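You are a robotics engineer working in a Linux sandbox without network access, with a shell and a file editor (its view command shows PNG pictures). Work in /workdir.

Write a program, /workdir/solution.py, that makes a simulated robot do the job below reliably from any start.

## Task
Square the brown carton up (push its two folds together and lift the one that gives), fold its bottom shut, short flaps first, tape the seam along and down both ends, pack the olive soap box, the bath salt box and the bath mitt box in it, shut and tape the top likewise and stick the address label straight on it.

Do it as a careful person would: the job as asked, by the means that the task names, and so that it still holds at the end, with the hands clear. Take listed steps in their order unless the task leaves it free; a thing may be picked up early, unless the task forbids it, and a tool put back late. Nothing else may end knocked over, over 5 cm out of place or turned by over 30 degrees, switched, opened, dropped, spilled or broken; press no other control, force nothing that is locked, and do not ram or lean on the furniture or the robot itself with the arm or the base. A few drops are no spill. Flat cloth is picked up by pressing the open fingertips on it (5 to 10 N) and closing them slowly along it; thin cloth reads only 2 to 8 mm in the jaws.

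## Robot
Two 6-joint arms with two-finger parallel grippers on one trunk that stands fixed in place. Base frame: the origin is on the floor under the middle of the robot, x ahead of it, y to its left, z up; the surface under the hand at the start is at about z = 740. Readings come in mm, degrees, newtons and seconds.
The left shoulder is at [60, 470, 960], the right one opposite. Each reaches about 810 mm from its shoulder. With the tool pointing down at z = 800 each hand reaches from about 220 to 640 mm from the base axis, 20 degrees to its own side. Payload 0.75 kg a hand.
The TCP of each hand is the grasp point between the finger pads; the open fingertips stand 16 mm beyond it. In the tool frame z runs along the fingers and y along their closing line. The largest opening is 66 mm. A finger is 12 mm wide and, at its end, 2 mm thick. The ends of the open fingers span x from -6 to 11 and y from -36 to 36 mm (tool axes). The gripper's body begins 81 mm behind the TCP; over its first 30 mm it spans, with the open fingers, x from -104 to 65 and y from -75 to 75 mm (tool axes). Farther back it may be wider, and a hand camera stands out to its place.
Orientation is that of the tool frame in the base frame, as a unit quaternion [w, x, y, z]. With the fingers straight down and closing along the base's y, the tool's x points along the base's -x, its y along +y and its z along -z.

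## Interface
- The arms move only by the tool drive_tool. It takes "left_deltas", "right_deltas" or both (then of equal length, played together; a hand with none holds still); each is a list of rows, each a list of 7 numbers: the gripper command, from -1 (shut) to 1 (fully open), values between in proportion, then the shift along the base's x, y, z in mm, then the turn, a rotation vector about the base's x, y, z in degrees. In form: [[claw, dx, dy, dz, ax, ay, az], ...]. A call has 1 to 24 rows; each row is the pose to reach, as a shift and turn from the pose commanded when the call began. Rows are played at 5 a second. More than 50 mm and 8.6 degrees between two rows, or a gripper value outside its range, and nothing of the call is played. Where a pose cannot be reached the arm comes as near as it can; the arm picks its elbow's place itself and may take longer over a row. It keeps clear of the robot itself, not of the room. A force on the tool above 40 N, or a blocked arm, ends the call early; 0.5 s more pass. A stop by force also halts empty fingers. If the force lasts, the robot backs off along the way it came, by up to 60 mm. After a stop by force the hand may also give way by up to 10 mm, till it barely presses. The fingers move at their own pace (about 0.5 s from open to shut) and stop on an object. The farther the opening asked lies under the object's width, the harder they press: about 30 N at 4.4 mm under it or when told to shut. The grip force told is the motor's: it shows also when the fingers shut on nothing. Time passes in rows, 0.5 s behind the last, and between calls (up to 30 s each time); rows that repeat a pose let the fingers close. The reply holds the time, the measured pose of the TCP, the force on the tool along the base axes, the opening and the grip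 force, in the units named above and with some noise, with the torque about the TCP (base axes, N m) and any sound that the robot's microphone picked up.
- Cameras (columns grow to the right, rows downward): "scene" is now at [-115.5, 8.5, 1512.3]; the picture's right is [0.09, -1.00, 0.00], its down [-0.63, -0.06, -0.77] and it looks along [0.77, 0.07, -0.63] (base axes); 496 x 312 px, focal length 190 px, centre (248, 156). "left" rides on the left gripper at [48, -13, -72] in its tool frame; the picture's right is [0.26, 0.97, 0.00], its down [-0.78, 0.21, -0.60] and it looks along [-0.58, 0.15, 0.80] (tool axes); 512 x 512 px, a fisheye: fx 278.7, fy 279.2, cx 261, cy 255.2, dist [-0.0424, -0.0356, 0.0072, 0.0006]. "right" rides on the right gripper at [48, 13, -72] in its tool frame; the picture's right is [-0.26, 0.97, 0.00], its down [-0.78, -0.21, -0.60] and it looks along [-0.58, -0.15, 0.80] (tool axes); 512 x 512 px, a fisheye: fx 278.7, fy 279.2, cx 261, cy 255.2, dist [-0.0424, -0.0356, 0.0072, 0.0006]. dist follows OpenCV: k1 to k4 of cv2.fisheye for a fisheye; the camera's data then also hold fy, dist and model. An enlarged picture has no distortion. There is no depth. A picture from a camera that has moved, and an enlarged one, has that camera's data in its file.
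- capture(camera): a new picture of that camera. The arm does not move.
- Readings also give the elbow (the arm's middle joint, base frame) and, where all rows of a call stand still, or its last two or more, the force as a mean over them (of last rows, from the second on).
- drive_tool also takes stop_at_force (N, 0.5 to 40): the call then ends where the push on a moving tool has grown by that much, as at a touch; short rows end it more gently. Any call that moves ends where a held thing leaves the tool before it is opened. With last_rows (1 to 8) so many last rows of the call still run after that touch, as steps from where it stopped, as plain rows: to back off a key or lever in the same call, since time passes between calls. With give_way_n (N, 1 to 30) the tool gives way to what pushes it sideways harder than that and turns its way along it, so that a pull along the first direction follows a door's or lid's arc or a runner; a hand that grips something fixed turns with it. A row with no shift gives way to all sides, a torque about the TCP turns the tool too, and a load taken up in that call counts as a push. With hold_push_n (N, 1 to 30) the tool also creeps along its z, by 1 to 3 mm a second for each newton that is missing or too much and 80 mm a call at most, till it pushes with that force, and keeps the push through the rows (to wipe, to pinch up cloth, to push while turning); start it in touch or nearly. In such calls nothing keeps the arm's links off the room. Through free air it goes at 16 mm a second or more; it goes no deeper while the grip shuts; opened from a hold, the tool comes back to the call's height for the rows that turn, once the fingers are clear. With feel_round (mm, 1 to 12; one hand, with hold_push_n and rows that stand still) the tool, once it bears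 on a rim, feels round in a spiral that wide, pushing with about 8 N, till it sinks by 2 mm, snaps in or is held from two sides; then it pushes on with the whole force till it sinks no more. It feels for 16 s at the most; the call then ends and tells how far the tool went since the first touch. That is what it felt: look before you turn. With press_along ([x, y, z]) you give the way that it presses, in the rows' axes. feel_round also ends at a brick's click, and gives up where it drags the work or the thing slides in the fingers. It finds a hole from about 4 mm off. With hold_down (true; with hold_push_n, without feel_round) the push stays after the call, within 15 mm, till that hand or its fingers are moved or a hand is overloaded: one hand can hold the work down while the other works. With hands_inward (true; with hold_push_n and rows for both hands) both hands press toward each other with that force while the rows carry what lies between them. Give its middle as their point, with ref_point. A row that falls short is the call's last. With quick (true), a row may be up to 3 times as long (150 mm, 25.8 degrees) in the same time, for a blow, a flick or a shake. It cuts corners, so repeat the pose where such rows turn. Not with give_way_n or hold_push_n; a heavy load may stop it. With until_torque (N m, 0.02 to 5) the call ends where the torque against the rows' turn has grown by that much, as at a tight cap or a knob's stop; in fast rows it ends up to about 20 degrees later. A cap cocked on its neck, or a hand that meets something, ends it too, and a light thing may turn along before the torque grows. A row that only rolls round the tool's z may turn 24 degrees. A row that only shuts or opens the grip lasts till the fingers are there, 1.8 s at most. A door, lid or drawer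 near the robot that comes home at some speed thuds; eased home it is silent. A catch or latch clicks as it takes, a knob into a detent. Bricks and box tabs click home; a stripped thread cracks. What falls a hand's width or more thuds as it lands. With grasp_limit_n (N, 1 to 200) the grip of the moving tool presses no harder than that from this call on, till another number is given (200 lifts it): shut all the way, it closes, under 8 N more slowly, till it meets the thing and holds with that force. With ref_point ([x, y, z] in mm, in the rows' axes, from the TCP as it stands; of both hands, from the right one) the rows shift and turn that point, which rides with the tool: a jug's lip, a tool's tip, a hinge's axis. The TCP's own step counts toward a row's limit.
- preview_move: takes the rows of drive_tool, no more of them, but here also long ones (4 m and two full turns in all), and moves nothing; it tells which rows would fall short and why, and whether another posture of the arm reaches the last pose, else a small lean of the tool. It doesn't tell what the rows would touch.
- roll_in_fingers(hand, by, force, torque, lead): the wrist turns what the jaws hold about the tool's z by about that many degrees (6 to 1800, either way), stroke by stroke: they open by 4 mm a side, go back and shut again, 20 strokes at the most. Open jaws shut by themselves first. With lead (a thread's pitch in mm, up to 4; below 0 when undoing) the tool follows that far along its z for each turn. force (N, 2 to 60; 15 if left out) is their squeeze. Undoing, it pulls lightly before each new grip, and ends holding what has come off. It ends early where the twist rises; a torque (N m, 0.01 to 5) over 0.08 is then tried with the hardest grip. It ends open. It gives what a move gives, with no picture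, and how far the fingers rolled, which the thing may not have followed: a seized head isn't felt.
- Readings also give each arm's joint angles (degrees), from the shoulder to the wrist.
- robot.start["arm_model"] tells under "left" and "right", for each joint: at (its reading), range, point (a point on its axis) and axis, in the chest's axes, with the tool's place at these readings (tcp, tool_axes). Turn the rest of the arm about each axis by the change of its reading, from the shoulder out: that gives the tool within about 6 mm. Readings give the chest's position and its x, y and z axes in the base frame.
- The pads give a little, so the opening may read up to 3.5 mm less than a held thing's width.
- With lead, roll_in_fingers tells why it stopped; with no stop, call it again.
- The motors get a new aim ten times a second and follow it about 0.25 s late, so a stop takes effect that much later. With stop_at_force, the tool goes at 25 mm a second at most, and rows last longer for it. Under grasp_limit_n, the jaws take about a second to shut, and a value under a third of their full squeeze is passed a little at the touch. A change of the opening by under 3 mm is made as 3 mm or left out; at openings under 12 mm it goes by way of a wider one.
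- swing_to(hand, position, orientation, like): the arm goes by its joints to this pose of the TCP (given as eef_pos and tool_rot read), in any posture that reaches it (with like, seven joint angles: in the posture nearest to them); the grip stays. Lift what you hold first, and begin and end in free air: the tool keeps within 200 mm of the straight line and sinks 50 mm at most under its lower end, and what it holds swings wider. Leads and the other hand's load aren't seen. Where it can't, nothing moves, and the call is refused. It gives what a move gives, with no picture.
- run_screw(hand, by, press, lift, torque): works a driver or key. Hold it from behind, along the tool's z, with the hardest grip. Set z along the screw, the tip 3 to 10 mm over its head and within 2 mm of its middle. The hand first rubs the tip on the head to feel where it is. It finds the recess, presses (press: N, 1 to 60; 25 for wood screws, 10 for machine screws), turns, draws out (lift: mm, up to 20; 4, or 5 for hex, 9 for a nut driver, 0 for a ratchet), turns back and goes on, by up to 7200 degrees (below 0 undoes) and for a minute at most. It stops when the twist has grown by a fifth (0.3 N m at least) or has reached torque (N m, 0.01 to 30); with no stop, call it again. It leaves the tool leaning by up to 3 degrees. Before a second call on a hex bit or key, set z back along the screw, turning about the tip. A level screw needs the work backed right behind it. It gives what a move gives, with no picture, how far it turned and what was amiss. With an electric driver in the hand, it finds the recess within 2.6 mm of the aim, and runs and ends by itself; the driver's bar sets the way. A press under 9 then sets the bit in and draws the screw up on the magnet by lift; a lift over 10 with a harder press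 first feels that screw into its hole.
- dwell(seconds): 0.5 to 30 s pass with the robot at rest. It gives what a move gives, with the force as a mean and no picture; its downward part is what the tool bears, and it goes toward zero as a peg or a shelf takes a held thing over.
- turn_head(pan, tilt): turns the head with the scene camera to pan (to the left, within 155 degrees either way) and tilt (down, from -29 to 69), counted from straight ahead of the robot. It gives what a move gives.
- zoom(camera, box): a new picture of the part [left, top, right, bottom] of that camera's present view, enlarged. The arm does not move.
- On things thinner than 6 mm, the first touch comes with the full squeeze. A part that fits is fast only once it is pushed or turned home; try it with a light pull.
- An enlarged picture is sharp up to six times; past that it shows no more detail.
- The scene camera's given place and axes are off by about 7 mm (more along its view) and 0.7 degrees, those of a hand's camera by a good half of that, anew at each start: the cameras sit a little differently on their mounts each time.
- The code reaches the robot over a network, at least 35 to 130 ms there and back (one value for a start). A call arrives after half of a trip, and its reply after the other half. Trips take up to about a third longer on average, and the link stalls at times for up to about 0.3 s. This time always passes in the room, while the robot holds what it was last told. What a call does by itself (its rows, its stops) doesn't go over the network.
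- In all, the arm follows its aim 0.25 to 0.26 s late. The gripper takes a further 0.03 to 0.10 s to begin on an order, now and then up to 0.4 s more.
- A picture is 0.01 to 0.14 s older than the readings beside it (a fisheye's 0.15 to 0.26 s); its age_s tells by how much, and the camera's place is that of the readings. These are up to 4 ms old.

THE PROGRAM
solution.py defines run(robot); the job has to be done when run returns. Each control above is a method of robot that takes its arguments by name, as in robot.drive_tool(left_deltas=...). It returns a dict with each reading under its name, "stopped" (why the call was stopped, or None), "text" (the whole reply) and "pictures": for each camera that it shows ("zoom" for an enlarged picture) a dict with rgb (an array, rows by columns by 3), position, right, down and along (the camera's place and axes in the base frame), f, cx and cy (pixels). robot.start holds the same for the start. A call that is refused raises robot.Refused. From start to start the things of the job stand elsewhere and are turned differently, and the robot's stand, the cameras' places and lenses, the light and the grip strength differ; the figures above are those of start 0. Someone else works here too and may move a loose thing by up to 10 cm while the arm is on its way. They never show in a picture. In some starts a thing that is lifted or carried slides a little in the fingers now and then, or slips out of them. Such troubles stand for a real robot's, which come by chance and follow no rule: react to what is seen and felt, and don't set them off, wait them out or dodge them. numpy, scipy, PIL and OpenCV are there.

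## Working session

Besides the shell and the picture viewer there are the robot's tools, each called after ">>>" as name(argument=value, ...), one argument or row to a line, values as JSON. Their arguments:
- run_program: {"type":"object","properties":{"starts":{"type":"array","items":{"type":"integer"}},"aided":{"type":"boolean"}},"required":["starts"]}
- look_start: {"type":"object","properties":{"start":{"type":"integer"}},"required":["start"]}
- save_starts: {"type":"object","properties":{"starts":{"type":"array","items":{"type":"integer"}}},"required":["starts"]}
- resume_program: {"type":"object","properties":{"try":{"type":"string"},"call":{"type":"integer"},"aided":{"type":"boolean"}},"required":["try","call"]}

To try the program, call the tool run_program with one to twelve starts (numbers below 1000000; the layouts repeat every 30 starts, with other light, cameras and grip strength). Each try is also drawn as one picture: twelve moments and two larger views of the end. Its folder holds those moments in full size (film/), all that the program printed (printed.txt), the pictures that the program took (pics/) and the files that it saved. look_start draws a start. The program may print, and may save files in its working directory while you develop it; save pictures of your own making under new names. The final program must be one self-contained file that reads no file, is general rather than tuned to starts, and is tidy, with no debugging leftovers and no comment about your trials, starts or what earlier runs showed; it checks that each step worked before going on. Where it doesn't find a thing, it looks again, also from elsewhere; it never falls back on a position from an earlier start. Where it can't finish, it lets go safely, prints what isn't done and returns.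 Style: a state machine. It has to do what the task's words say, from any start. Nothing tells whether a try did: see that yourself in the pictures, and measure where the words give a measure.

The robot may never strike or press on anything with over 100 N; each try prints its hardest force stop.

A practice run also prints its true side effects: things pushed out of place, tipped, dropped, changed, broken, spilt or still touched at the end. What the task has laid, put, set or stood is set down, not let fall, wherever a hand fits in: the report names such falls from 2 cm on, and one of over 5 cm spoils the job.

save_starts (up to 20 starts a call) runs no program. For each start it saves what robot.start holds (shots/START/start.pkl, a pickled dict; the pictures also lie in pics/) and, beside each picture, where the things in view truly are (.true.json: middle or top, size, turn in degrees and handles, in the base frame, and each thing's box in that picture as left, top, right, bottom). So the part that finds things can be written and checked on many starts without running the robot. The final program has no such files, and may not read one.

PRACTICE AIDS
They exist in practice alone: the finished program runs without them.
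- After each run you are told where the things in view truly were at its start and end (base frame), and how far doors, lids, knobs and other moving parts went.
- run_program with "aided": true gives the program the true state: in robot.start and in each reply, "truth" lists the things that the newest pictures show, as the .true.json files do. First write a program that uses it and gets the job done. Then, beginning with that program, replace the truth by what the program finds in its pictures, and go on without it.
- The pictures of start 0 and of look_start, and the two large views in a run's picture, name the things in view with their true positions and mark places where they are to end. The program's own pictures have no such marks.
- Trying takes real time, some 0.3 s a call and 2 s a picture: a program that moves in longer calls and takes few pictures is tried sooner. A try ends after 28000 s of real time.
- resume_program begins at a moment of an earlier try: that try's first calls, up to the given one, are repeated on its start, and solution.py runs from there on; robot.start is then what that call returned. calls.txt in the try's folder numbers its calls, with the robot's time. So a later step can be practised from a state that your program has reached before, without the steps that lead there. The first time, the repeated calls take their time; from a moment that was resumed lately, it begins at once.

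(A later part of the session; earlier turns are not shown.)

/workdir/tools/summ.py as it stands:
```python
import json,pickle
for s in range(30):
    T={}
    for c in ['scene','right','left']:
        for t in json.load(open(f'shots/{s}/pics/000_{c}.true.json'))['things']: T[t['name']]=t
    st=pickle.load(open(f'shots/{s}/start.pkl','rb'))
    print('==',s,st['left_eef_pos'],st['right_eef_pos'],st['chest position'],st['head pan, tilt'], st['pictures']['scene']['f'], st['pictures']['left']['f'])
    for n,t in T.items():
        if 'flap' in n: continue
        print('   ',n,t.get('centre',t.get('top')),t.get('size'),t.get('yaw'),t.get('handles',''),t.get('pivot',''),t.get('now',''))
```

```bash
cd /workdir && ls -R runs/003_start3; cat runs/003_start3/calls.txt; cut -c1-900 runs/003_start3/printed.txt | head -70
```

```text
runs/003_start3:
calls.txt
film
film.png
pics
printed.txt
solution.py

runs/003_start3/film:
00_0s.png
01_0s.png
02_6s.png
03_6s.png
04_6s.png
05_6s.png
06_6s.png
07_6s.png
08_6s.png
09_6s.png
10_7s.png
11_7s.png

runs/003_start3/pics:
000_left.json
000_left.png
000_right.json
000_right.png
000_scene.json
000_scene.png
005_scene.json
005_scene.png
006_zoom.json
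006_zoom.png
007_zoom.json
007_zoom.png
008_zoom.json
008_zoom.png
009_zoom.json
009_zoom.png
010_zoom.json
010_zoom.png
011_zoom.json
011_zoom.png
012_zoom.json
012_zoom.png
013_zoom.json
013_zoom.png
1 1.8 s drive_tool
2 4.0 s swing_to
3 6.4 s swing_to
4 6.4 s capture
5 6.5 s zoom
6 6.5 s zoom
7 6.6 s zoom
8 6.6 s zoom
9 6.7 s zoom
10 6.7 s zoom
11 6.8 s zoom
12 6.8 s zoom
/workdir/runs/003_start3 ['.link', 'solution.py', 'printed.txt', 'pics']
['Refused', 'start']
dict_keys(['stopped', 'text', 'time_s', 'left_eef_pos', 'left_tool_rot', 'left_force', 'left_torque', 'left_width', 'left_finger_force', 'left_joint angles', 'left_elbow', 'right_eef_pos', 'right_tool_rot', 'right_force', 'right_torque', 'right_width', 'right_finger_force', 'right_joint angles', 'right_elbow', 'chest position', 'chest axes', 'head pan, tilt', 'truth', 'pictures', 'arm_model'])
time_s: 1.8
left_eef_pos: [350.5, 229.3, 1072.4]
left_tool_rot: [-0.004, 0.001, 1.0, 0.006]
left_force: [2.5, -1.0, 0.7]
left_torque: [0.06, 0.17, -0.03]
left_width: 65.9
left_finger_force: 0.0
left_joint angles: [39.8, 4.1, 0.0, 82.6, -0.2, 94.2, 39.6]
left_elbow: [122.2, 418.1, 1255.1]
right_eef_pos: [339.3, -278.9, 1054.5]
right_tool_rot: [-0.008, -0.002, 1.0, -0.004]
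right_force: [6.0, 4.8, 2.7]
right_torque: [0.09, -0.22, -0.01]
right_width: 65.9
right_finger_force: 0.1
right_joint angles: [34.3, -3.3, 0.0, 95.0, 0.2, 89.3, 34.0]
right_elbow: [94.9, -446.0, 1262.9]
right joints allow a turn about the tool's z of: [140.0, -200.0]
chest position: [-0.2, -0.2, 960.0]
chest axes: [[1.0, 0.0, 0.0], [0.0, 1.0, 0.0], [0.0, 0.0, 1.0]]
head pan, tilt: [0.7, 58.1]
dict_keys(['stopped', 'text', 'time_s', 'left_eef_pos', 'left_tool_rot', 'left_force', 'left_torque', 'left_width', 'left_finger_force', 'left_joint angles', 'left_elbow', 'right_eef_pos', 'right_tool_rot', 'right_force', 'right_torque', 'right_width', 'right_finger_force', 'right_joint angles', 'right_elbow', "right joints allow a turn about the tool's z of", 'chest position', 'chest axes', 'head pan, tilt', 'truth', 'pictures'])
dict_keys([])
time_s: 4.0
left_eef_pos: [350.5, 229.3, 1072.3]
left_tool_rot: [-0.004, 0.001, 1.0, 0.006]
left_force: [1.4, -1.1, 1.8]
left_torque: [0.05, 0.14, -0.03]
left_width: 65.9
left_finger_force: 0.1
left_joint angles: [39.8, 4.1, 0.0, 82.6, -0.2, 94.2, 39.6]
left_elbow: [122.2, 418.1, 1255.1]
right_eef_pos: [252.7, -651.2, 1095.1]
right_tool_rot: [-0.005, 0.001, 1.0, 0.005]
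right_force: [4.5, -4.4, 2.6]
right_torque: [-0.17, -0.19, 0.01]
right_width: 65.9
right_finger_force: 0.1
right_joint angles: [-43.2, -17.0, 0.0, 101.2, 0.0, 96.7, -43.2]
right_elbow: [37.0, -449.2, 1263.9]
chest position: [-0.2, -0.2, 960.0]
chest axes: [[1.0, 0.0, 0.0], [0.0, 1.0, 0.0], [0.0, 0.0, 1.0]]
head pan, tilt: [0.7, 58.1]
taken
{'olive soap box': {'name': 'olive soap box', 'centre': [395.0, 375.0, 776.0], 'size': [85.0, 36.0, 56.0], 'yaw': -132.0, 'tilt': 0, 'foot_top_z': [748.0, 804.0]}, 'brown carton inside': {'name': 'brown carton inside', 'top': [439.0, 23.0, 813.0], 'size': [188.0, 128.0], 'yaw': -89.0}, 'bath salt box': {'name': 'bath salt box', 'centre': [426.0, 293.0, 781.0], 'size': [70.0, 42.0, 66.0], 'yaw': -132.0, 'tilt': 0, 'foot_top_z': [748.0, 814.0]}, 'bath mitt box': {'name': 'bath mitt box', 'centre': [507.0, 267.0, 779.0], 'size': [100.0, 30.0, 62.0], 'yaw': -132.0, 'tilt': 0, 'foot_top_z': [748.0, 810.0]}, 'address label': {'name': 'address label', 'centre': [475.0, -552.0, 815.0], 'size': [60.0, 90.0, 0.0], 'yaw': -69.0, 'tilt': 0, 'foot_top_z': [814.0, 816.0]}, 'label feeder': {'name': 'label feeder', 'centre': [511.0, -538.0, 777.0], 'size': [120.0, 118.0, 75.0], 'yaw': -69.0, 'tilt': 0, 
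3.71 times; it has an f, cx and cy of its own {'position': array([-1.3380e+02,  9.0000e-01,  1.4849e+03]), 'right': array([ 0.0119, -0.9999,  0.    ]), 'down': array([-0.8485, -0.0101, -0.5291]), 'along': array([ 0.5291,  0.0063, -0.8486]), 'f': 904.0, 'cx': 192.3, 'cy': 534.9, 'age_s': 0.027, 'rgb': (312, 496, 3)}
7.43 times; it has an f, cx and cy of its own {'position': array([-1.3380e+02,  9.0000e-01,  1.4849e+03]), 'right': array([ 0.0119, -0.9999,  0.    ]), 'down': array([-0.8485, -0.0101, -0.5291]), 'along': array([ 0.5291,  0.0063, -0.8486]), 'f': 1808.0, 'cx': 329.7, 'cy': 1002.9, 'age_s': 0.033, 'rgb': (312, 496, 3)}
7.43 times; it has an f, cx and cy of its own {'position': array([-1.3380e+02,  9.0000e-01,  1.4849e+03]), 'right': array([ 0.0118, -0.9999,  0.    ]), 'down': array([-0.8485, -0.0101, -0.5291]), 'along': array([ 0.5291,  0.0063, -0.8486]), 'f': 1808.0, 'cx': -26.9, 'cy': 1002.9, 'age_s': 0.05, 'rgb': (312, 496, 3)}
7.43 times; it has an f, cx and cy of its own {'position': array([-1.3380e+02,  9.0000e-01,  1.4849e+03]), 'right': array([ 0.0118, -0.9999,  0.    ]), 'down': array([-0.8485, -0.0101, -0.5291]), 'along': array([ 0.5291,  0.0063, -0.8486]), 'f': 1808.0, 'cx': 322.3, 'cy': 824.6, 'age_s': 0.033, 'rgb': (312, 496, 3)}
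7.43 times; it has an f, cx and cy of its own {'position': array([-1.3380e+02,  9.0000e-01,  1.4849e+03]), 'right': array([ 0.0118, -0.9999,  0.    ]), 'down': array([-0.8485, -0.01  , -0.5291]), 'along': array([ 0.5291,  0.0063, -0.8486]), 'f': 1808.0, 'cx': 2.9, 'cy': 824.6, 'age_s': 0.04, 'rgb': (312, 496, 3)}
4.46 times; it has an f, cx and cy of its own {'position': array([-1.3380e+02,  9.0000e-01,  1.4849e+03]), 'right': array([ 0.0118, -0.9999,  0.    ]), 'down': array([-0.8485, -0.01  , -0.5291]), 'along': array([ 0.5291,  0.0063, -0.8486]), 'f': 1084.8, 'cx': -162.1, 'cy': 276.3, 'age_s': 0.033, 'rgb': (312, 496, 3)}
6.37 times; it has an f, cx and cy of its own {'position': array([-1.3380e+02,  9.0000e-01,  1.4849e+03]), 'right': array([ 0.0118, -0.9999,  0.    ]), 'down': array([-0.8485, -0.01  , -0.5291]), 'along': array([ 0.5291,  0.0063, -0.8486]), 'f': 1549.7, 'cx': -713.5, 'cy': 413.9, 'age_s': 0.05, 'rgb': (312, 496, 3)}
3.43 times; it has an f, cx and cy of its own {'position': array([-1.3380e+02,  9.0000e-01,  1.4849e+03]), 'right': array([ 0.0118, -0.9999,  0.    ]), 'down': array([-0.8485, -0.01  , -0.5291]), 'along': array([ 0.5291,  0.0063, -0.8486]), 'f': 834.5, 'cx': 189.7, 'cy': 270.9, 'age_s': 0.033, 'rgb': (312, 496, 3)}
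```

```bash
cd /workdir && cat > tools/mont.py <<'E'
import sys,cv2,numpy as np
# mont.py out cols scale files...
out,cols,sc=sys.argv[1],int(sys.argv[2]),float(sys.argv[3])
ims=[]
for f in sys.argv[4:]:
    im=cv2.imread(f)
    im=cv2.resize(im,None,fx=sc,fy=sc,interpolation=cv2.INTER_CUBIC if sc>1 else cv2.INTER_AREA)
    p=f.split('/'); lab=(p[1][:14]+' ' if p[0]=='runs' else '')+p[-1][:-4]
    cv2.putText(im,lab,(4,14),0,0.45,(0,0,0),3);cv2.putText(im,lab,(4,14),0,0.45,(0,255,255),1)
    ims.append(im)
H=max(i.shape[0] for i in ims);W=max(i.shape[1] for i in ims)
rows=[]
for k in range(0,len(ims),cols):
    h=max(i.shape[0] for i in ims[k:k+cols])
    row=np.zeros((h,W*cols,3),np.uint8)
    for j,i in enumerate(ims[k:k+cols]): row[:i.shape[0],j*W:j*W+i.shape[1]]=i
    rows.append(row)
cv2.imwrite(out,np.vstack(rows))
E
P=runs/003_start3/pics; python3 tools/mont.py v/a.png 2 1.6 $P/007_zoom.png $P/008_zoom.png $P/009_zoom.png $P/010_zoom.png;  python3 tools/mont.py v/b.png 2 1.6 $P/006_zoom.png $P/011_zoom.png $P/012_zoom.png $P/013_zoom.png
```

```text
(no output)
```

View /workdir/v/a.png

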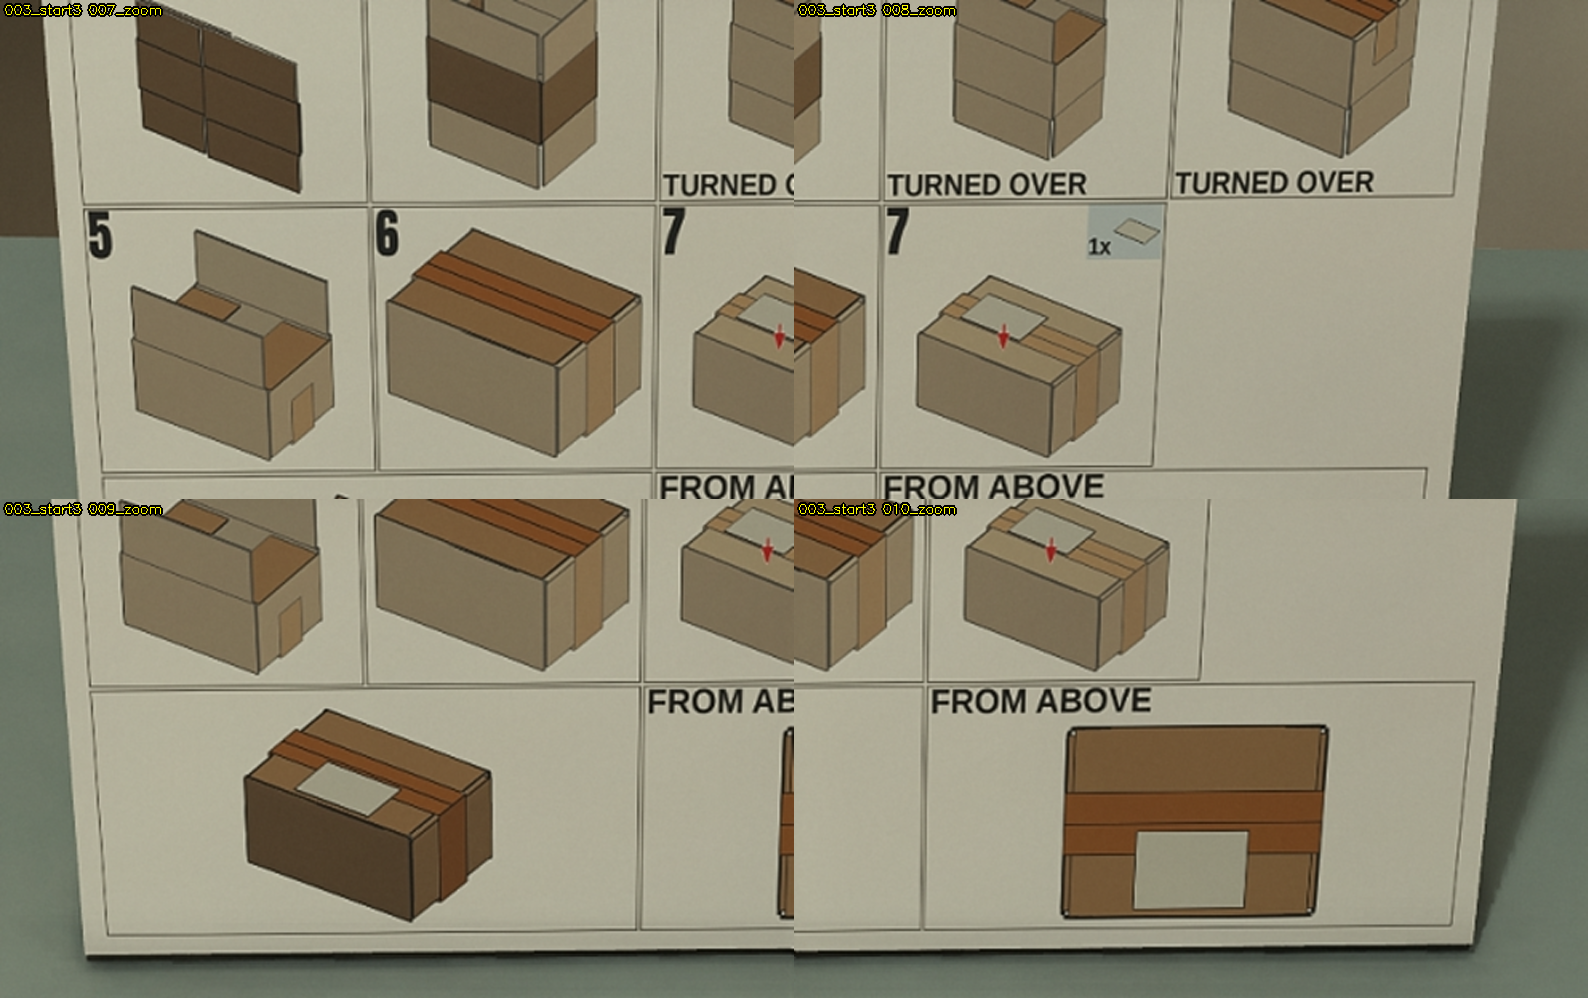

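View /workdir/v/b.png

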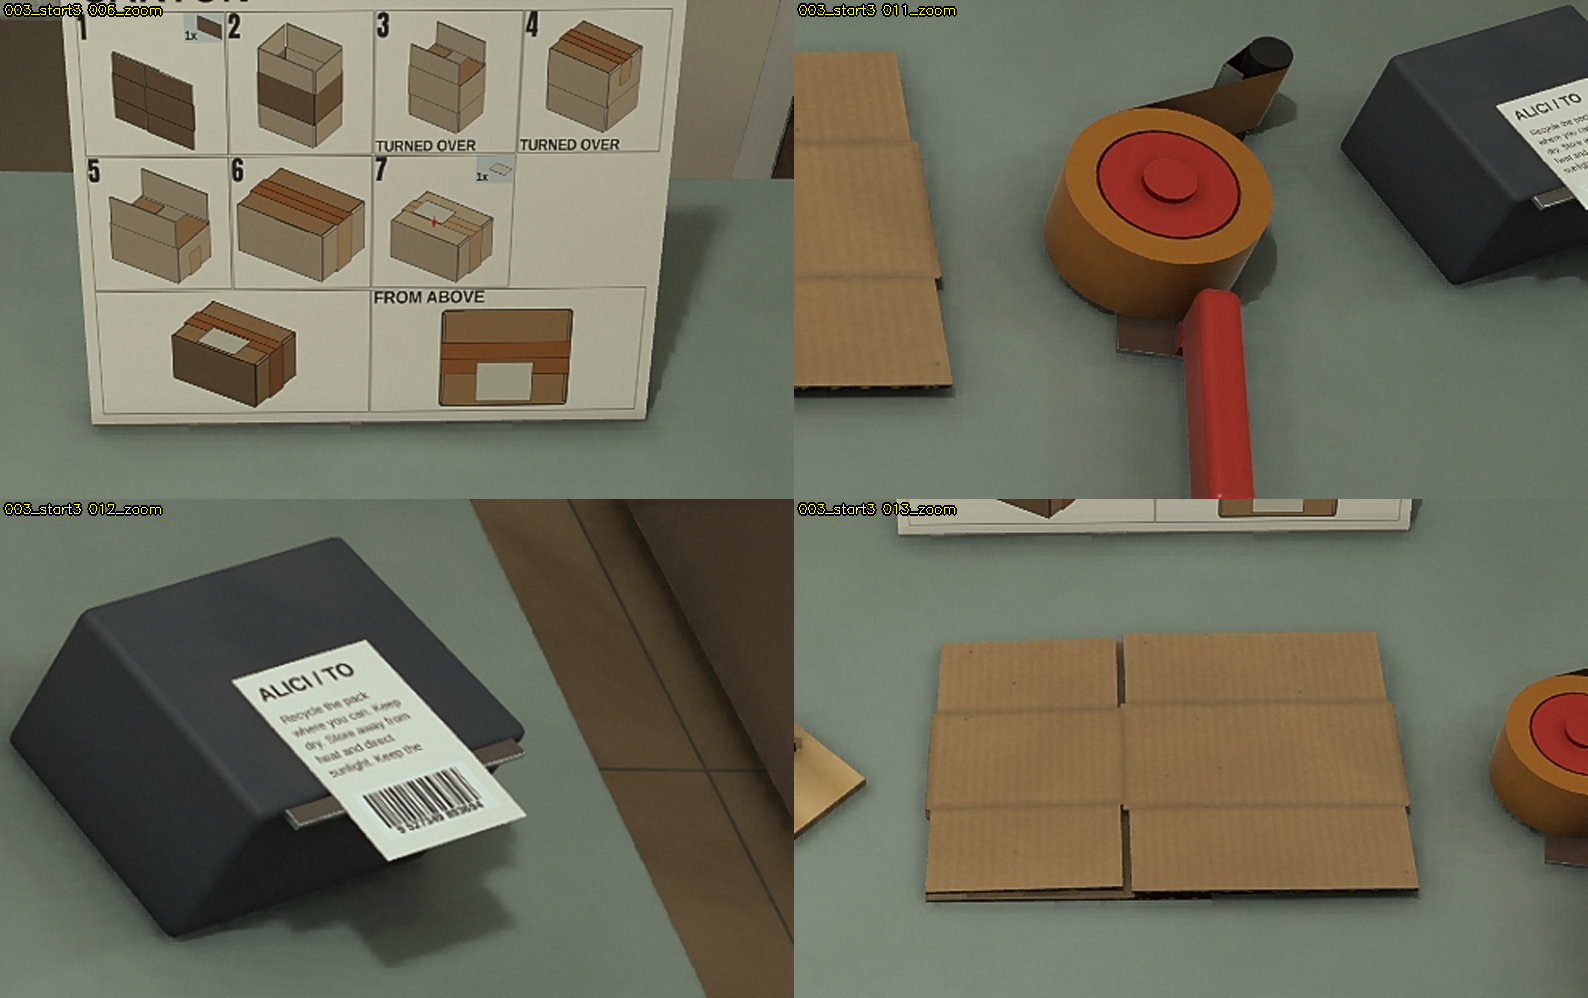

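View /workdir/runs/003_start3/film.png

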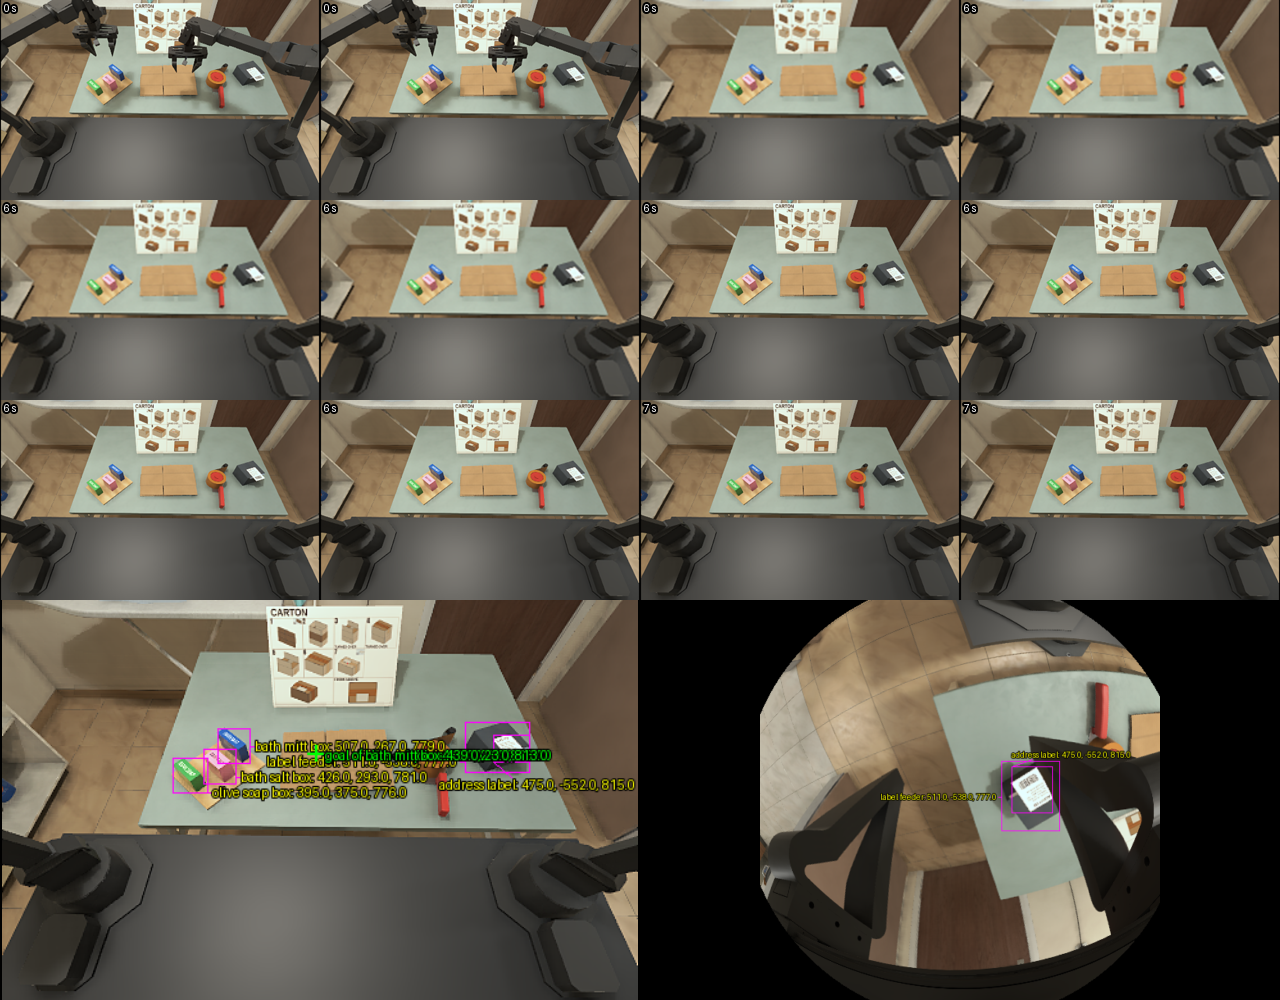

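```bash
cd /workdir
cat > lib.py <<'E'
import numpy as np, pickle, os, math
from scipy.spatial.transform import Rotation as Rot
np.set_printoptions(precision=1,suppress=True,linewidth=200)
EX,EY,EZ=np.eye(3)
SH={'left':np.array([60.,470,960]),'right':np.array([60.,-470,960])}
UP,FORE,HAND=305.9,300.0,199.7
def V(*a): return np.array(a,float)
def unit(v): v=np.asarray(v,float); return v/np.linalg.norm(v)
def rot(ax,deg): return Rot.from_rotvec(unit(ax)*np.radians(deg)).as_matrix()
def q2m(q): return Rot.from_quat([q[1],q[2],q[3],q[0]]).as_matrix()
def m2q(R): x,y,z,w=Rot.from_matrix(R).as_quat(); return [w,x,y,z]
def rv(R): return np.degrees(Rot.from_matrix(R).as_rotvec())
def rvm(v): return Rot.from_rotvec(np.radians(v)).as_matrix()
def frame(z,y=None,x=None):
    z=unit(z)
    if y is not None:
        y=unit(np.asarray(y,float)-z*(z@y)); return np.column_stack([np.cross(y,z),y,z])
    x=unit(np.asarray(x,float)-z*(z@x)); return np.column_stack([x,np.cross(z,x),z])
def hd(a): return V(math.cos(math.radians(a)),math.sin(math.radians(a)),0)
def ik(side,p,R,flip=False):
    """joint angles as read (6), or None"""
    sg=1 if side=='right' else -1
    w=p-HAND*R[:,2]-SH[side]; r=math.hypot(w[0],w[1]); d=math.hypot(r,w[2])
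    if d>=UP+FORE or d<60: return None
    az=math.atan2(w[1],w[0]); el=math.atan2(w[2],r)
    a=math.acos((UP*UP+d*d-FORE*FORE)/(2*UP*d)); b=math.acos((UP*UP+FORE*FORE-d*d)/(2*UP*FORE))
    up=el+a; fo=up-(math.pi-b)
    j2=90-math.degrees(up)-11.31; j3=-math.degrees(fo)-j2+90
    ra=V(math.cos(az),math.sin(az),0); f=ra*math.cos(fo)+EZ*math.sin(fo); n=V(-ra[1],ra[0],0); dn=np.cross(n,f)
    z=R[:,2]; j5=math.acos(np.clip(z@f,-1,1)); j4=math.atan2(z@n,z@dn)
    if flip: j5=-j5; j4=(j4+2*math.pi)%(2*math.pi)-math.pi
    ax=n*math.cos(j4)-dn*math.sin(j4)
    j6=math.atan2(R[:,1]@np.cross(z,ax),R[:,1]@ax)
    return V(sg*math.degrees(az),j2,j3,sg*math.degrees(j4),math.degrees(j5),sg*math.degrees(j6))
LO=V(-175,-104,2,-175,-105,-175);HI=V(175,70,178,175,126,175)
def margin(side,p,R):
    j=ik(side,p,R)
    return -99 if j is None else min((j-LO).min(),(HI-j).min())
def proj(p,X):
    d=np.asarray(X,float)-p['position']; x,y,z=d@p['right'],d@p['down'],d@p['along']
    if p.get('model')=='fisheye':
        r=np.hypot(x,y); t=np.arctan2(r,z); k=p['dist']; td=t*(1+k[0]*t**2+k[1]*t**4+k[2]*t**6+k[3]*t**8)
        return np.stack([p['cx']+p['f']*td*x/r,p['cy']+p['fy']*td*y/r],-1)
    return np.stack([p['cx']+p['f']*x/z,p['cy']+p['f']*y/z],-1)
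class Bot:
    def __init__(s,robot,state=None):
        s.r=robot; s.last=robot.start; s.n=0; s.truth={}; s.cam=None; s.mem={}; s.quiet=False
        s.cmd={h:(s.pos(h),s.ori(h)) for h in SH}; s.grip={h:1.0 for h in SH}
        if state:
            run,call=state
            d=pickle.load(open(f'/workdir/runs/{run}/state.pkl','rb'))
            s.hist={k:v for k,v in d.items() if k<=call}
            s.cmd,s.grip,s.cam,s.mem,s.truth=pickle.loads(d[call]); s.n=call
        else: s.hist={}; s.note(robot.start)
    def pos(s,h): return np.array(s.last[h+'_eef_pos'],float)
    def ori(s,h): return q2m(s.last[h+'_tool_rot'])
    def note(s,r):
        for t in r.get('truth') or []: s.truth[t['name']]=dict(t,call=s.n)
        if 'scene' in r.get('pictures',{}): s.cam={k:v for k,v in r['pictures']['scene'].items() if k!='rgb'}
    def save(s):
        s.hist[s.n]=pickle.dumps((s.cmd,s.grip,s.cam,s.mem,s.truth)); pickle.dump(s.hist,open('state.pkl','wb'))
    def call(s,name,**k):
        r=getattr(s.r,name)(**k); s.n+=1; s.note(r)
        if 'left_eef_pos' in r: s.last=r
        s.save(); return r
    def extra(s,r):
        keys=('time_s','left_','right_','chest','head pan','left joints allow','right joints allow')
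        return ' | '.join(l for l in r['text'].split('\n') if not l.startswith(keys))
    def rep(s,tag,hands,r):
        if s.quiet and not r['stopped'] and not s.extra(r): return
        o=f"[{s.n}] t={r.get('time_s')} {tag}"
        for h in hands:
            o+=f" {h[0].upper()} p={s.pos(h)} e={s.pos(h)-s.cmd[h][0]} a={rv(s.ori(h)@s.cmd[h][1].T)} F={np.array(r[h+'_force'])} w={r[h+'_width']}"
        print(o,s.extra(r))
    def swing(s,h,p,R):
        j=ik(h,p,R); k={} if j is None else {'like':[j[0],j[1],0,*j[2:]]}
        r=s.call('swing_to',hand=h,position=[float(v) for v in p],orientation=[float(v) for v in m2q(R)],**k)
        s.cmd[h]=(np.array(p,float),R); s.save(); s.rep('swing',[h],r); return r
    def path(s,left=None,right=None,step=30,turn=7,hold=0,tag='',**k):
        """waypoints: lists of (p,R[,grip]); None keeps"""
        W={h:(w if isinstance(w,list) else [w]) for h,w in (('left',left),('right',right)) if w is not None}
        n=max(len(w) for w in W.values()); rows={h:[] for h in W}; cur={h:(*s.cmd[h],s.grip[h]) for h in W}
        for i in range(n):
            nx={}
            for h,w in W.items():
                t=tuple(w[min(i,len(w)-1)])+(None,None); nx[h]=tuple(c if v is None else v for c,v in zip(cur[h],t))
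            m=max(1,*[max(math.ceil(np.linalg.norm(nx[h][0]-cur[h][0])/step-1e-6),math.ceil(np.linalg.norm(rv(nx[h][1]@cur[h][1].T))/turn-1e-6)) for h in W])
            for h in W:
                d=rv(nx[h][1]@cur[h][1].T)
                for j in range(1,m+1): rows[h].append((cur[h][0]+(nx[h][0]-cur[h][0])*j/m,rvm(d*j/m)@cur[h][1],nx[h][2]))
            cur=nx
        for h in W:
            rows[h]+=[rows[h][-1]]*hold
            mg=min(margin(h,p,R) for p,R,g in rows[h])
            if mg<1: print('   ! margin',h,round(mg,1))
        N=len(rows[h])
        for a in range(0,N,24):
            arg={h+'_deltas':[[float(g),*map(float,p-s.cmd[h][0]),*map(float,rv(R@s.cmd[h][1].T))] for p,R,g in rows[h][a:a+24]] for h in W}
            r=s.call('drive_tool',**arg,**k)
            for h in W:
                p,R,g=rows[h][a:a+24][-1]; s.cmd[h]=(p,R); s.grip[h]=g
            s.rep(tag,list(W),r)
            if r['stopped']:
                print('   STOP',r['stopped'])
                for h in W: s.cmd[h]=(s.pos(h),s.ori(h))
                s.save(); return r
            s.save()
        return r
    def go(s,h,p=None,R=None,g=None,**k): return s.path(**{h:[(None if p is None else np.array(p,float),R,g)]},**k)
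    def shot(s,cam): r=s.call('capture',camera=cam); return r['pictures'][cam]
    def zoom(s,X,half=250):
        c=proj(s.cam,X); h=half*s.cam['f']/((np.asarray(X)-s.cam['position'])@s.cam['along']); v=h*312/496
        c=np.clip(c,[h,v],[496-h,312-v])
        r=s.call('zoom',camera='scene',box=[int(c[0]-h),int(c[1]-v),int(c[0]+h),int(c[1]+v)]); return r['pictures']['zoom']
    def head(s,pan,tilt): s.call('turn_head',pan=pan,tilt=tilt); return s.shot('scene')
    def carton(s):
        o=f'   T[{s.n}]'
        for n,t in s.truth.items():
            if n.startswith('brown carton') and t['call']==s.n:
                nm=''.join(w[0] for w in n.split()[2:]).upper()
                if 'now' in t: o+=f" {nm}={t['now']:.0f}"
                elif nm=='': o+=f" C={t['centre']} yaw={t['yaw']} tilt={t['tilt']}"
                else: o+=f" in={t['top']}"
        print(o)
E
python3 - <<'E'
import sys; sys.path.insert(0,'/workdir')
from lib import *
for s in (0,1,4):
    st=pickle.load(open(f'/workdir/shots/{s}/start.pkl','rb'))
    for h in SH: print(ik(h,np.array(st[h+'_eef_pos']),q2m(st[h+'_tool_rot'])),st[h+'_joint angles'])
E
cat > solution.py <<'E'
import sys; sys.path.insert(0,'/workdir')
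from lib import *
def run(robot):
    b=Bot(robot)
    D=frame(-EZ,y=EY)
    b.swing('left',V(250,650,1100),D); b.swing('right',V(250,-650,1100),D)
    b.head(-8,50)
    g=b.truth['red tape gun']; print(g); G=np.array(g['centre'])
    b.zoom(G,230)
    def lookat(cam_pos,target,up):
        al=unit(target-cam_pos); dn=unit(-(up-al*(al@up))); ri=np.cross(dn,al)
        Rc=np.column_stack([ri,dn,al]); Rt=np.column_stack([unit([-.26,.97,0]),unit([-.78,-.21,-.6]),unit([-.58,-.15,.8])])
        R=Rot.from_matrix(Rc@Rt.T).as_matrix(); return cam_pos-R@V(48,13,-72),R
    for cp,t,up in [(G+V(30,0,330),G+V(30,0,0),-EX),(G+V(110,0,230),G+V(110,0,0),-EX),(G+V(60,-170,190),G+V(80,0,0),V(-.3,-1,0)),(G+V(-60,-170,170),G+V(-60,0,0),V(-.3,-1,0)),(G+V(60,170,210),G+V(90,0,0),V(-1,0.3,0)),(G+V(-100,130,190),G+V(-60,0,0),V(-1,0.3,0)),(G+V(230,-60,200),G+V(120,0,0),V(-1,0,0))]:
        p,R=lookat(cp,t,up); print(p,R[:,2],ik('right',p,R))
        try: b.swing('right',p,R)
        except robot.Refused as e: print(e); continue
        print(b.last['right_joint angles'])
        b.call('dwell',seconds=0.5)
        pic=b.shot('right'); 
        b.call('zoom',camera='right',box=[141,110,381,350])
    for R in [frame(EY,y=EX),frame(EY,y=EZ),frame(V(0,1,0),y=V(-1,0,1))]:
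        for gp in (1,-1):
            try: b.swing('right',V(400,50,1000),R)
            except robot.Refused as e: print(e); continue
            b.go('right',g=gp,hold=4); print(b.last['right_joint angles'],ik('right',b.pos('right'),b.ori('right')))
            b.zoom(V(400,-30,1000),180)
E
```

```text
[ 3.1 -5.9 92.9 -0.2 93.6  3. ] [3.0, -5.8, 0.0, 92.8, -0.1, 93.7, 2.9]
[ 66.3  50.1  30.    0.  101.   66.2] [66.3, 50.1, 0.0, 30.1, 0.1, 100.9, 66.1]
[-60.5   0.7  93.5   0.1  86.8 -60.3] [-60.4, 0.7, 0.0, 93.4, 0.0, 86.9, -60.4]
[ 63.2  33.1  45.6  -0.  102.3  62.8] [63.2, 33.2, 0.0, 45.4, 0.1, 102.3, 62.8]
[ 25.  -15.2 108.6   0.1  87.4  24.9] [25.0, -15.1, 0.0, 108.4, 0.1, 87.5, 24.9]
[57.2 40.6 47.5 -0.1 92.9 56.9] [57.2, 40.7, 0.0, 47.5, 0.0, 92.9, 56.9]
```

>>> run_program(
  starts=[14],
  aided=true,
)

```text
start 14: the program ran to its end; ended at 38 s after 39 calls; force stops 0; side effects: none; picture: runs/004_start14/film.png
truly, at the start (base frame, mm): brown carton middle [399.0, 88.0, 742.0], turned -86.0 degrees; olive soap box middle [389.0, 418.0, 776.0], turned -180.0 degrees; brown carton inside top [357.0, 85.0, 813.0], turned -86.0 degrees; bath salt box middle [349.0, 340.0, 781.0], turned -180.0 degrees; bath mitt box middle [384.0, 262.0, 779.0], turned -180.0 degrees; address label middle [406.0, -430.0, 815.0], turned -78.0 degrees; gift board middle [369.0, 340.0, 744.0], turned -180.0 degrees; brown carton left wall middle [397.0, 118.0, 748.0], turned to 2.0 degrees (shut 90.0, open 0.0); brown carton left bottom flap middle [317.0, 113.0, 748.0], turned to 0.0 degrees (shut 90.0, open 0.0); brown carton back bottom flap middle [325.0, -57.0, 751.0], turned to 0.0 degrees (shut 90.0, open 0.0); brown carton left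 top flap middle [477.0, 124.0, 748.0], turned to 0.0 degrees (shut 90.0, open 0.0); brown carton front bottom flap middle [316.0, 82.0, 742.0], turned to 0.0 degrees (shut 90.0, open 0.0); brown carton back wall middle [409.0, -51.0, 751.0], turned to 178.0 degrees (shut 90.0, open 0.0); brown carton front top flap middle [483.0, 94.0, 742.0], turned to 0.0 degrees (shut 90.0, open 0.0); brown carton back top flap middle [493.0, -45.0, 751.0], turned to 0.0 degrees (shut 90.0, open 0.0); red tape gun middle [426.0, -241.0, 769.0], turned 10.0 degrees
truly, at the end (base frame, mm): brown carton middle [399.0, 88.0, 742.0], turned -86.0 degrees; olive soap box middle [389.0, 418.0, 776.0], turned -180.0 degrees; brown carton inside top [357.0, 85.0, 813.0], turned -86.0 degrees; bath salt box middle [349.0, 340.0, 781.0], turned -180.0 degrees; bath mitt box middle [384.0, 262.0, 779.0], turned -180.0 degrees; address label middle [406.0, -430.0, 815.0], turned -78.0 degrees; brown carton left wall middle [397.0, 118.0, 748.0], turned to 2.0 degrees (shut 90.0, open 0.0); brown carton back wall middle [409.0, -51.0, 751.0], turned to 178.0 degrees (shut 90.0, open 0.0); brown carton front top flap middle [483.0, 94.0, 742.0], turned to 0.0 degrees (shut 90.0, open 0.0); brown carton left top flap middle [477.0, 124.0, 748.0], turned to 0.0 degrees (shut 90.0, open 0.0); brown carton left bottom flap middle [317.0, 113.0, 748.0], turned to 0.0 degrees (shut 90.0, open 0.0); brown carton back top flap middle [493.0, -45.0, 751.0], turned to 0.0 degrees (shut 90.0, open 0.0); brown carton front bottom flap middle [316.0, 82.0, 742.0], turned to 0.0 degrees (shut 90.0, open 0.0); brown carton back bottom flap middle [325.0, -57.0, 751.0], turned to 0.0 degrees (shut 90.0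, open 0.0); red tape gun middle [426.0, -241.0, 769.0], turned 10.0 degrees; gift board middle [369.0, 340.0, 744.0], turned -180.0 degrees
truly, parts that move: brown carton left wall turns from 90 (shut) to 0 (open) degrees: 2 at the start, 2 to 2 on the way, 2 at the end; brown carton left bottom flap turns from 90 (shut) to 0 (open) degrees: 0 at the start, 0 to 0 on the way, 0 at the end; brown carton back bottom flap turns from 90 (shut) to 0 (open) degrees: 0 at the start, 0 to 0 on the way, 0 at the end; brown carton left top flap turns from 90 (shut) to 0 (open) degrees: 0 at the start, 0 to 0 on the way, 0 at the end; brown carton front bottom flap turns from 90 (shut) to 0 (open) degrees: 0 at the start, 0 to 0 on the way, 0 at the end; brown carton back wall turns from 90 (shut) to 0 (open) degrees: 178 at the start, 178 to 178 on the way, 178 at the end; brown carton front top flap turns from 90 (shut) to 0 (open) degrees: 0 at the start, 0 to 0 on the way, 0 at the end; brown carton back top flap turns from 90 (shut) to 0 (open) degrees: 0 at the start, 0 to 0 on the way, 0 at the end
-0.8 -5.2] a=[-0.6  1.   0.1] F=[-7.8 -0.7  0.8] w=65.9 
[11.5, 26.8, 0.0, 86.3, 8.0, 73.9, -79.1]
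[ 365.1 -351.3  875. ] [-0.2  0.2 -1. ] [ 13.3  11.4 114.5  14.3  65.6 -81.3]
[10] t=11.5 swing R p=[ 363.5 -353.6  866.8] e=[-1.6 -2.3 -8.2] a=[-0.8  1.6 -0. ] F=[ 7.8  0.2 -2.3] w=65.9 
[13.3, 13.1, 0.0, 114.2, 13.8, 65.8, -81.0]
[ 492.5 -125.6  910.9] [-0.5 -0.4 -0.8] None
it found no way there; nothing moved
[ 337.8 -159.6  887.2] [-0.4 -0.4 -0.8] [ 46.7  42.1  65.8   3.3 107.2  53.3]
[14] t=15.5 swing R p=[ 336.2 -162.3  881.8] e=[-1.6 -2.7 -5.4] a=[-0.4  0.7  0. ] F=[-7.7 -8.2  0. ] w=65.9 
[46.5, 42.4, 0.0, 66.5, 3.4, 106.8, 53.1]
[ 612.4 -279.5  896.2] [-0.9  0.1 -0.4] None
it found no way there; nothing moved
[18] t=20.1 swing R p=[398.6  51.6 975.4] e=[ -1.4   1.6 -24.6] a=[-1.8  1.4  0.6] F=[ 7.7  7.  -4.8] w=65.9 
[19] t=21.7  R p=[398.8  51.4 975.8] e=[ -1.2   1.4 -24.2] a=[-1.8  1.4  0.4] F=[ 8.   6.5 -4.3] w=65.9 
[43.4, 37.2, 0.0, 89.8, 117.8, 55.9, 46.3] [ 43.4  37.2  89.9 117.8  55.8  46.3]
[21] t=22.6 swing R p=[398.8  51.4 976.2] e=[ -1.2   1.4 -23.8] a=[-1.8  1.5  0.6] F=[ 6.8  7.1 -5.7] w=65.9 
[22] t=24.7  R p=[399.4  50.7 976.2] e=[ -0.6   0.7 -23.8] a=[-1.6  1.4  0. ] F=[ 7.2  6.1 -5.5] w=0.0 
[43.4, 37.1, 0.0, 90.1, 118.4, 55.7, 45.8] [ 43.4  37.   90.2 118.4  55.7  45.8]
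[24] t=26.9 swing R p=[399.5  50.7 976.3] e=[ -0.5   0.7 -23.7] a=[-1.7  1.9 -0.1] F=[ 3.3  3.7 -3.5] w=0.0 
[25] t=28.9  R p=[399.7  50.8 976.9] e=[ -0.3   0.8 -23.1] a=[-1.7  1.8  0. ] F=[ 2.8  2.6 -4.7] w=65.9 
[43.4, 37.0, 0.0, 90.1, 118.2, 55.6, -43.5] [ 43.4  36.9  90.1 118.2  55.6 -43.5]
[27] t=29.8 swing R p=[399.7  50.7 977.1] e=[ -0.3   0.7 -22.9] a=[-1.7  1.8  0. ] F=[ 3.3  2.9 -4.7] w=65.9 
[28] t=31.9  R p=[399.6  50.3 977.6] e=[ -0.4   0.3 -22.4] a=[-1.6  1.7  0.1] F=[ 4.7  4.  -4.2] w=0.0 
[43.4, 36.9, 0.0, 90.1, 118.2, 55.6, -43.6] [ 43.3  36.9  90.2 118.2  55.7 -43.6]
[30] t=33.4 swing R p=[399.3  50.3 977.3] e=[ -0.7   0.3 -22.7] a=[-1.7  2.   0.2] F=[ 4.   3.7 -4.9] w=0.0 
[31] t=35.4  R p=[399.3  50.2 977.9] e=[ -0.7   0.2 -22.1] a=[-1.8  2.   0.1] F=[ 3.1  2.9 -4.3] w=65.9 
[43.4, 36.8, 0.0, 90.1, 118.0, 55.6, -88.2] [ 43.4  36.7  90.3 118.   55.5 -88.2]
[33] t=36.3 swing R p=[399.7  50.4 978.2] e=[ -0.3   0.4 -21.8] a=[-1.8  2.   0.1] F=[ 2.1  2.9 -3.4] w=65.9 
[34] t=38.3  R p=[399.7  50.4 978.7] e=[ -0.3   0.4 -21.3] a=[-1.7  1.8  0.1] F=[ 2.   3.4 -2.7] w=0.0 
[43.3, 36.8, 0.0, 90.1, 118.0, 55.6, -88.3] [ 43.3  36.7  90.1 118.   55.6 -88.2]
```

```bash
cd /workdir && P=runs/004_start14/pics; ls $P/*.png | tr '\n' ' '; python3 tools/mont.py v/a.png 3 1.0 $P/007_right.png $P/008_zoom.png $P/009_right.png $P/010_zoom.png $P/011_right.png $P/012_zoom.png  2>&1 | tail -1; head -20 runs/004_start14/printed.txt | cut -c1-250
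```

```text
runs/004_start14/pics/000_left.png runs/004_start14/pics/000_right.png runs/004_start14/pics/000_scene.png runs/004_start14/pics/005_scene.png runs/004_start14/pics/006_zoom.png runs/004_start14/pics/011_right.png runs/004_start14/pics/012_zoom.png runs/004_start14/pics/016_right.png runs/004_start14/pics/017_zoom.png runs/004_start14/pics/021_right.png runs/004_start14/pics/022_zoom.png runs/004_start14/pics/027_zoom.png runs/004_start14/pics/030_zoom.png runs/004_start14/pics/034_zoom.png runs/004_start14/pics/037_zoom.png runs/004_start14/pics/041_zoom.png runs/004_start14/pics/045_zoom.png 
[1] t=2.3 swing L p=[ 252.5  651.  1095.8] e=[ 2.5  1.  -4.2] a=[-0.5  0.3 -0.1] F=[4.5 4.7 2.8] w=65.9 
[2] t=5.2 swing R p=[ 252.2 -650.  1095.1] e=[ 2.2  0.  -4.9] a=[0.8 0.8 0.1] F=[ 4.  -4.6  4.7] w=65.9 
{'name': 'red tape gun', 'centre': [426.0, -241.0, 769.0], 'size': [307.0, 125.0, 58.0], 'yaw': 10.0, 'tilt': 0, 'foot_top_z': [740.0, 798.0], 'handles': [[337.0, -275.0, 769.0]], 'call': 1}
[ 452.8 -241.4 1011.6] [-0.6 -0.  -0.8] [ 24.1  49.9  27.7  20.  134.9  19.2]
it found no way there; nothing moved
[ 532.8 -241.4  911.6] [-0.6 -0.  -0.8] None
it found no way there; nothing moved
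[ 492.2 -355.2  891.9] [-0.1  0.1 -1. ] [ 11.3  26.5  85.6   8.4  73.7 -79.4]
[6] t=8.7 swing R p=[ 486.9 -356.   886.7] e=[-5.3 -0.8 -5.2] a=[-0.6  1.   0.1] F=[-7.8 -0.7  0.8] w=65.9 
[11.5, 26.8, 0.0, 86.3, 8.0, 73.9, -79.1]
[ 365.1 -351.3  875. ] [-0.2  0.2 -1. ] [ 13.3  11.4 114.5  14.3  65.6 -81.3]
[10] t=11.5 swing R p=[ 363.5 -353.6  866.8] e=[-1.6 -2.3 -8.2] a=[-0.8  1.6 -0. ] F=[ 7.8  0.2 -2.3] w=65.9 
[13.3, 13.1, 0.0, 114.2, 13.8, 65.8, -81.0]
[ 492.5 -125.6  910.9] [-0.5 -0.4 -0.8] None
it found no way there; nothing moved
[ 337.8 -159.6  887.2] [-0.4 -0.4 -0.8] [ 46.7  42.1  65.8   3.3 107.2  53.3]
[14] t=15.5 swing R p=[ 336.2 -162.3  881.8] e=[-1.6 -2.7 -5.4] a=[-0.4  0.7  0. ] F=[-7.7 -8.2  0. ] w=65.9 
[46.5, 42.4, 0.0, 66.5, 3.4, 106.8, 53.1]
[ 612.4 -279.5  896.2] [-0.9  0.1 -0.4] None
it found no way there; nothing moved
```

```bash
cd /workdir && P=runs/004_start14/pics; python3 tools/mont.py v/a.png 3 1.0 $P/011_right.png $P/016_right.png $P/021_right.png $P/012_zoom.png $P/017_zoom.png $P/022_zoom.png; python3 tools/mont.py v/b.png 3 1.05 $P/006_zoom.png $P/027_zoom.png $P/030_zoom.png $P/034_zoom.png $P/037_zoom.png $P/041_zoom.png
```

```text
(no output)
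```

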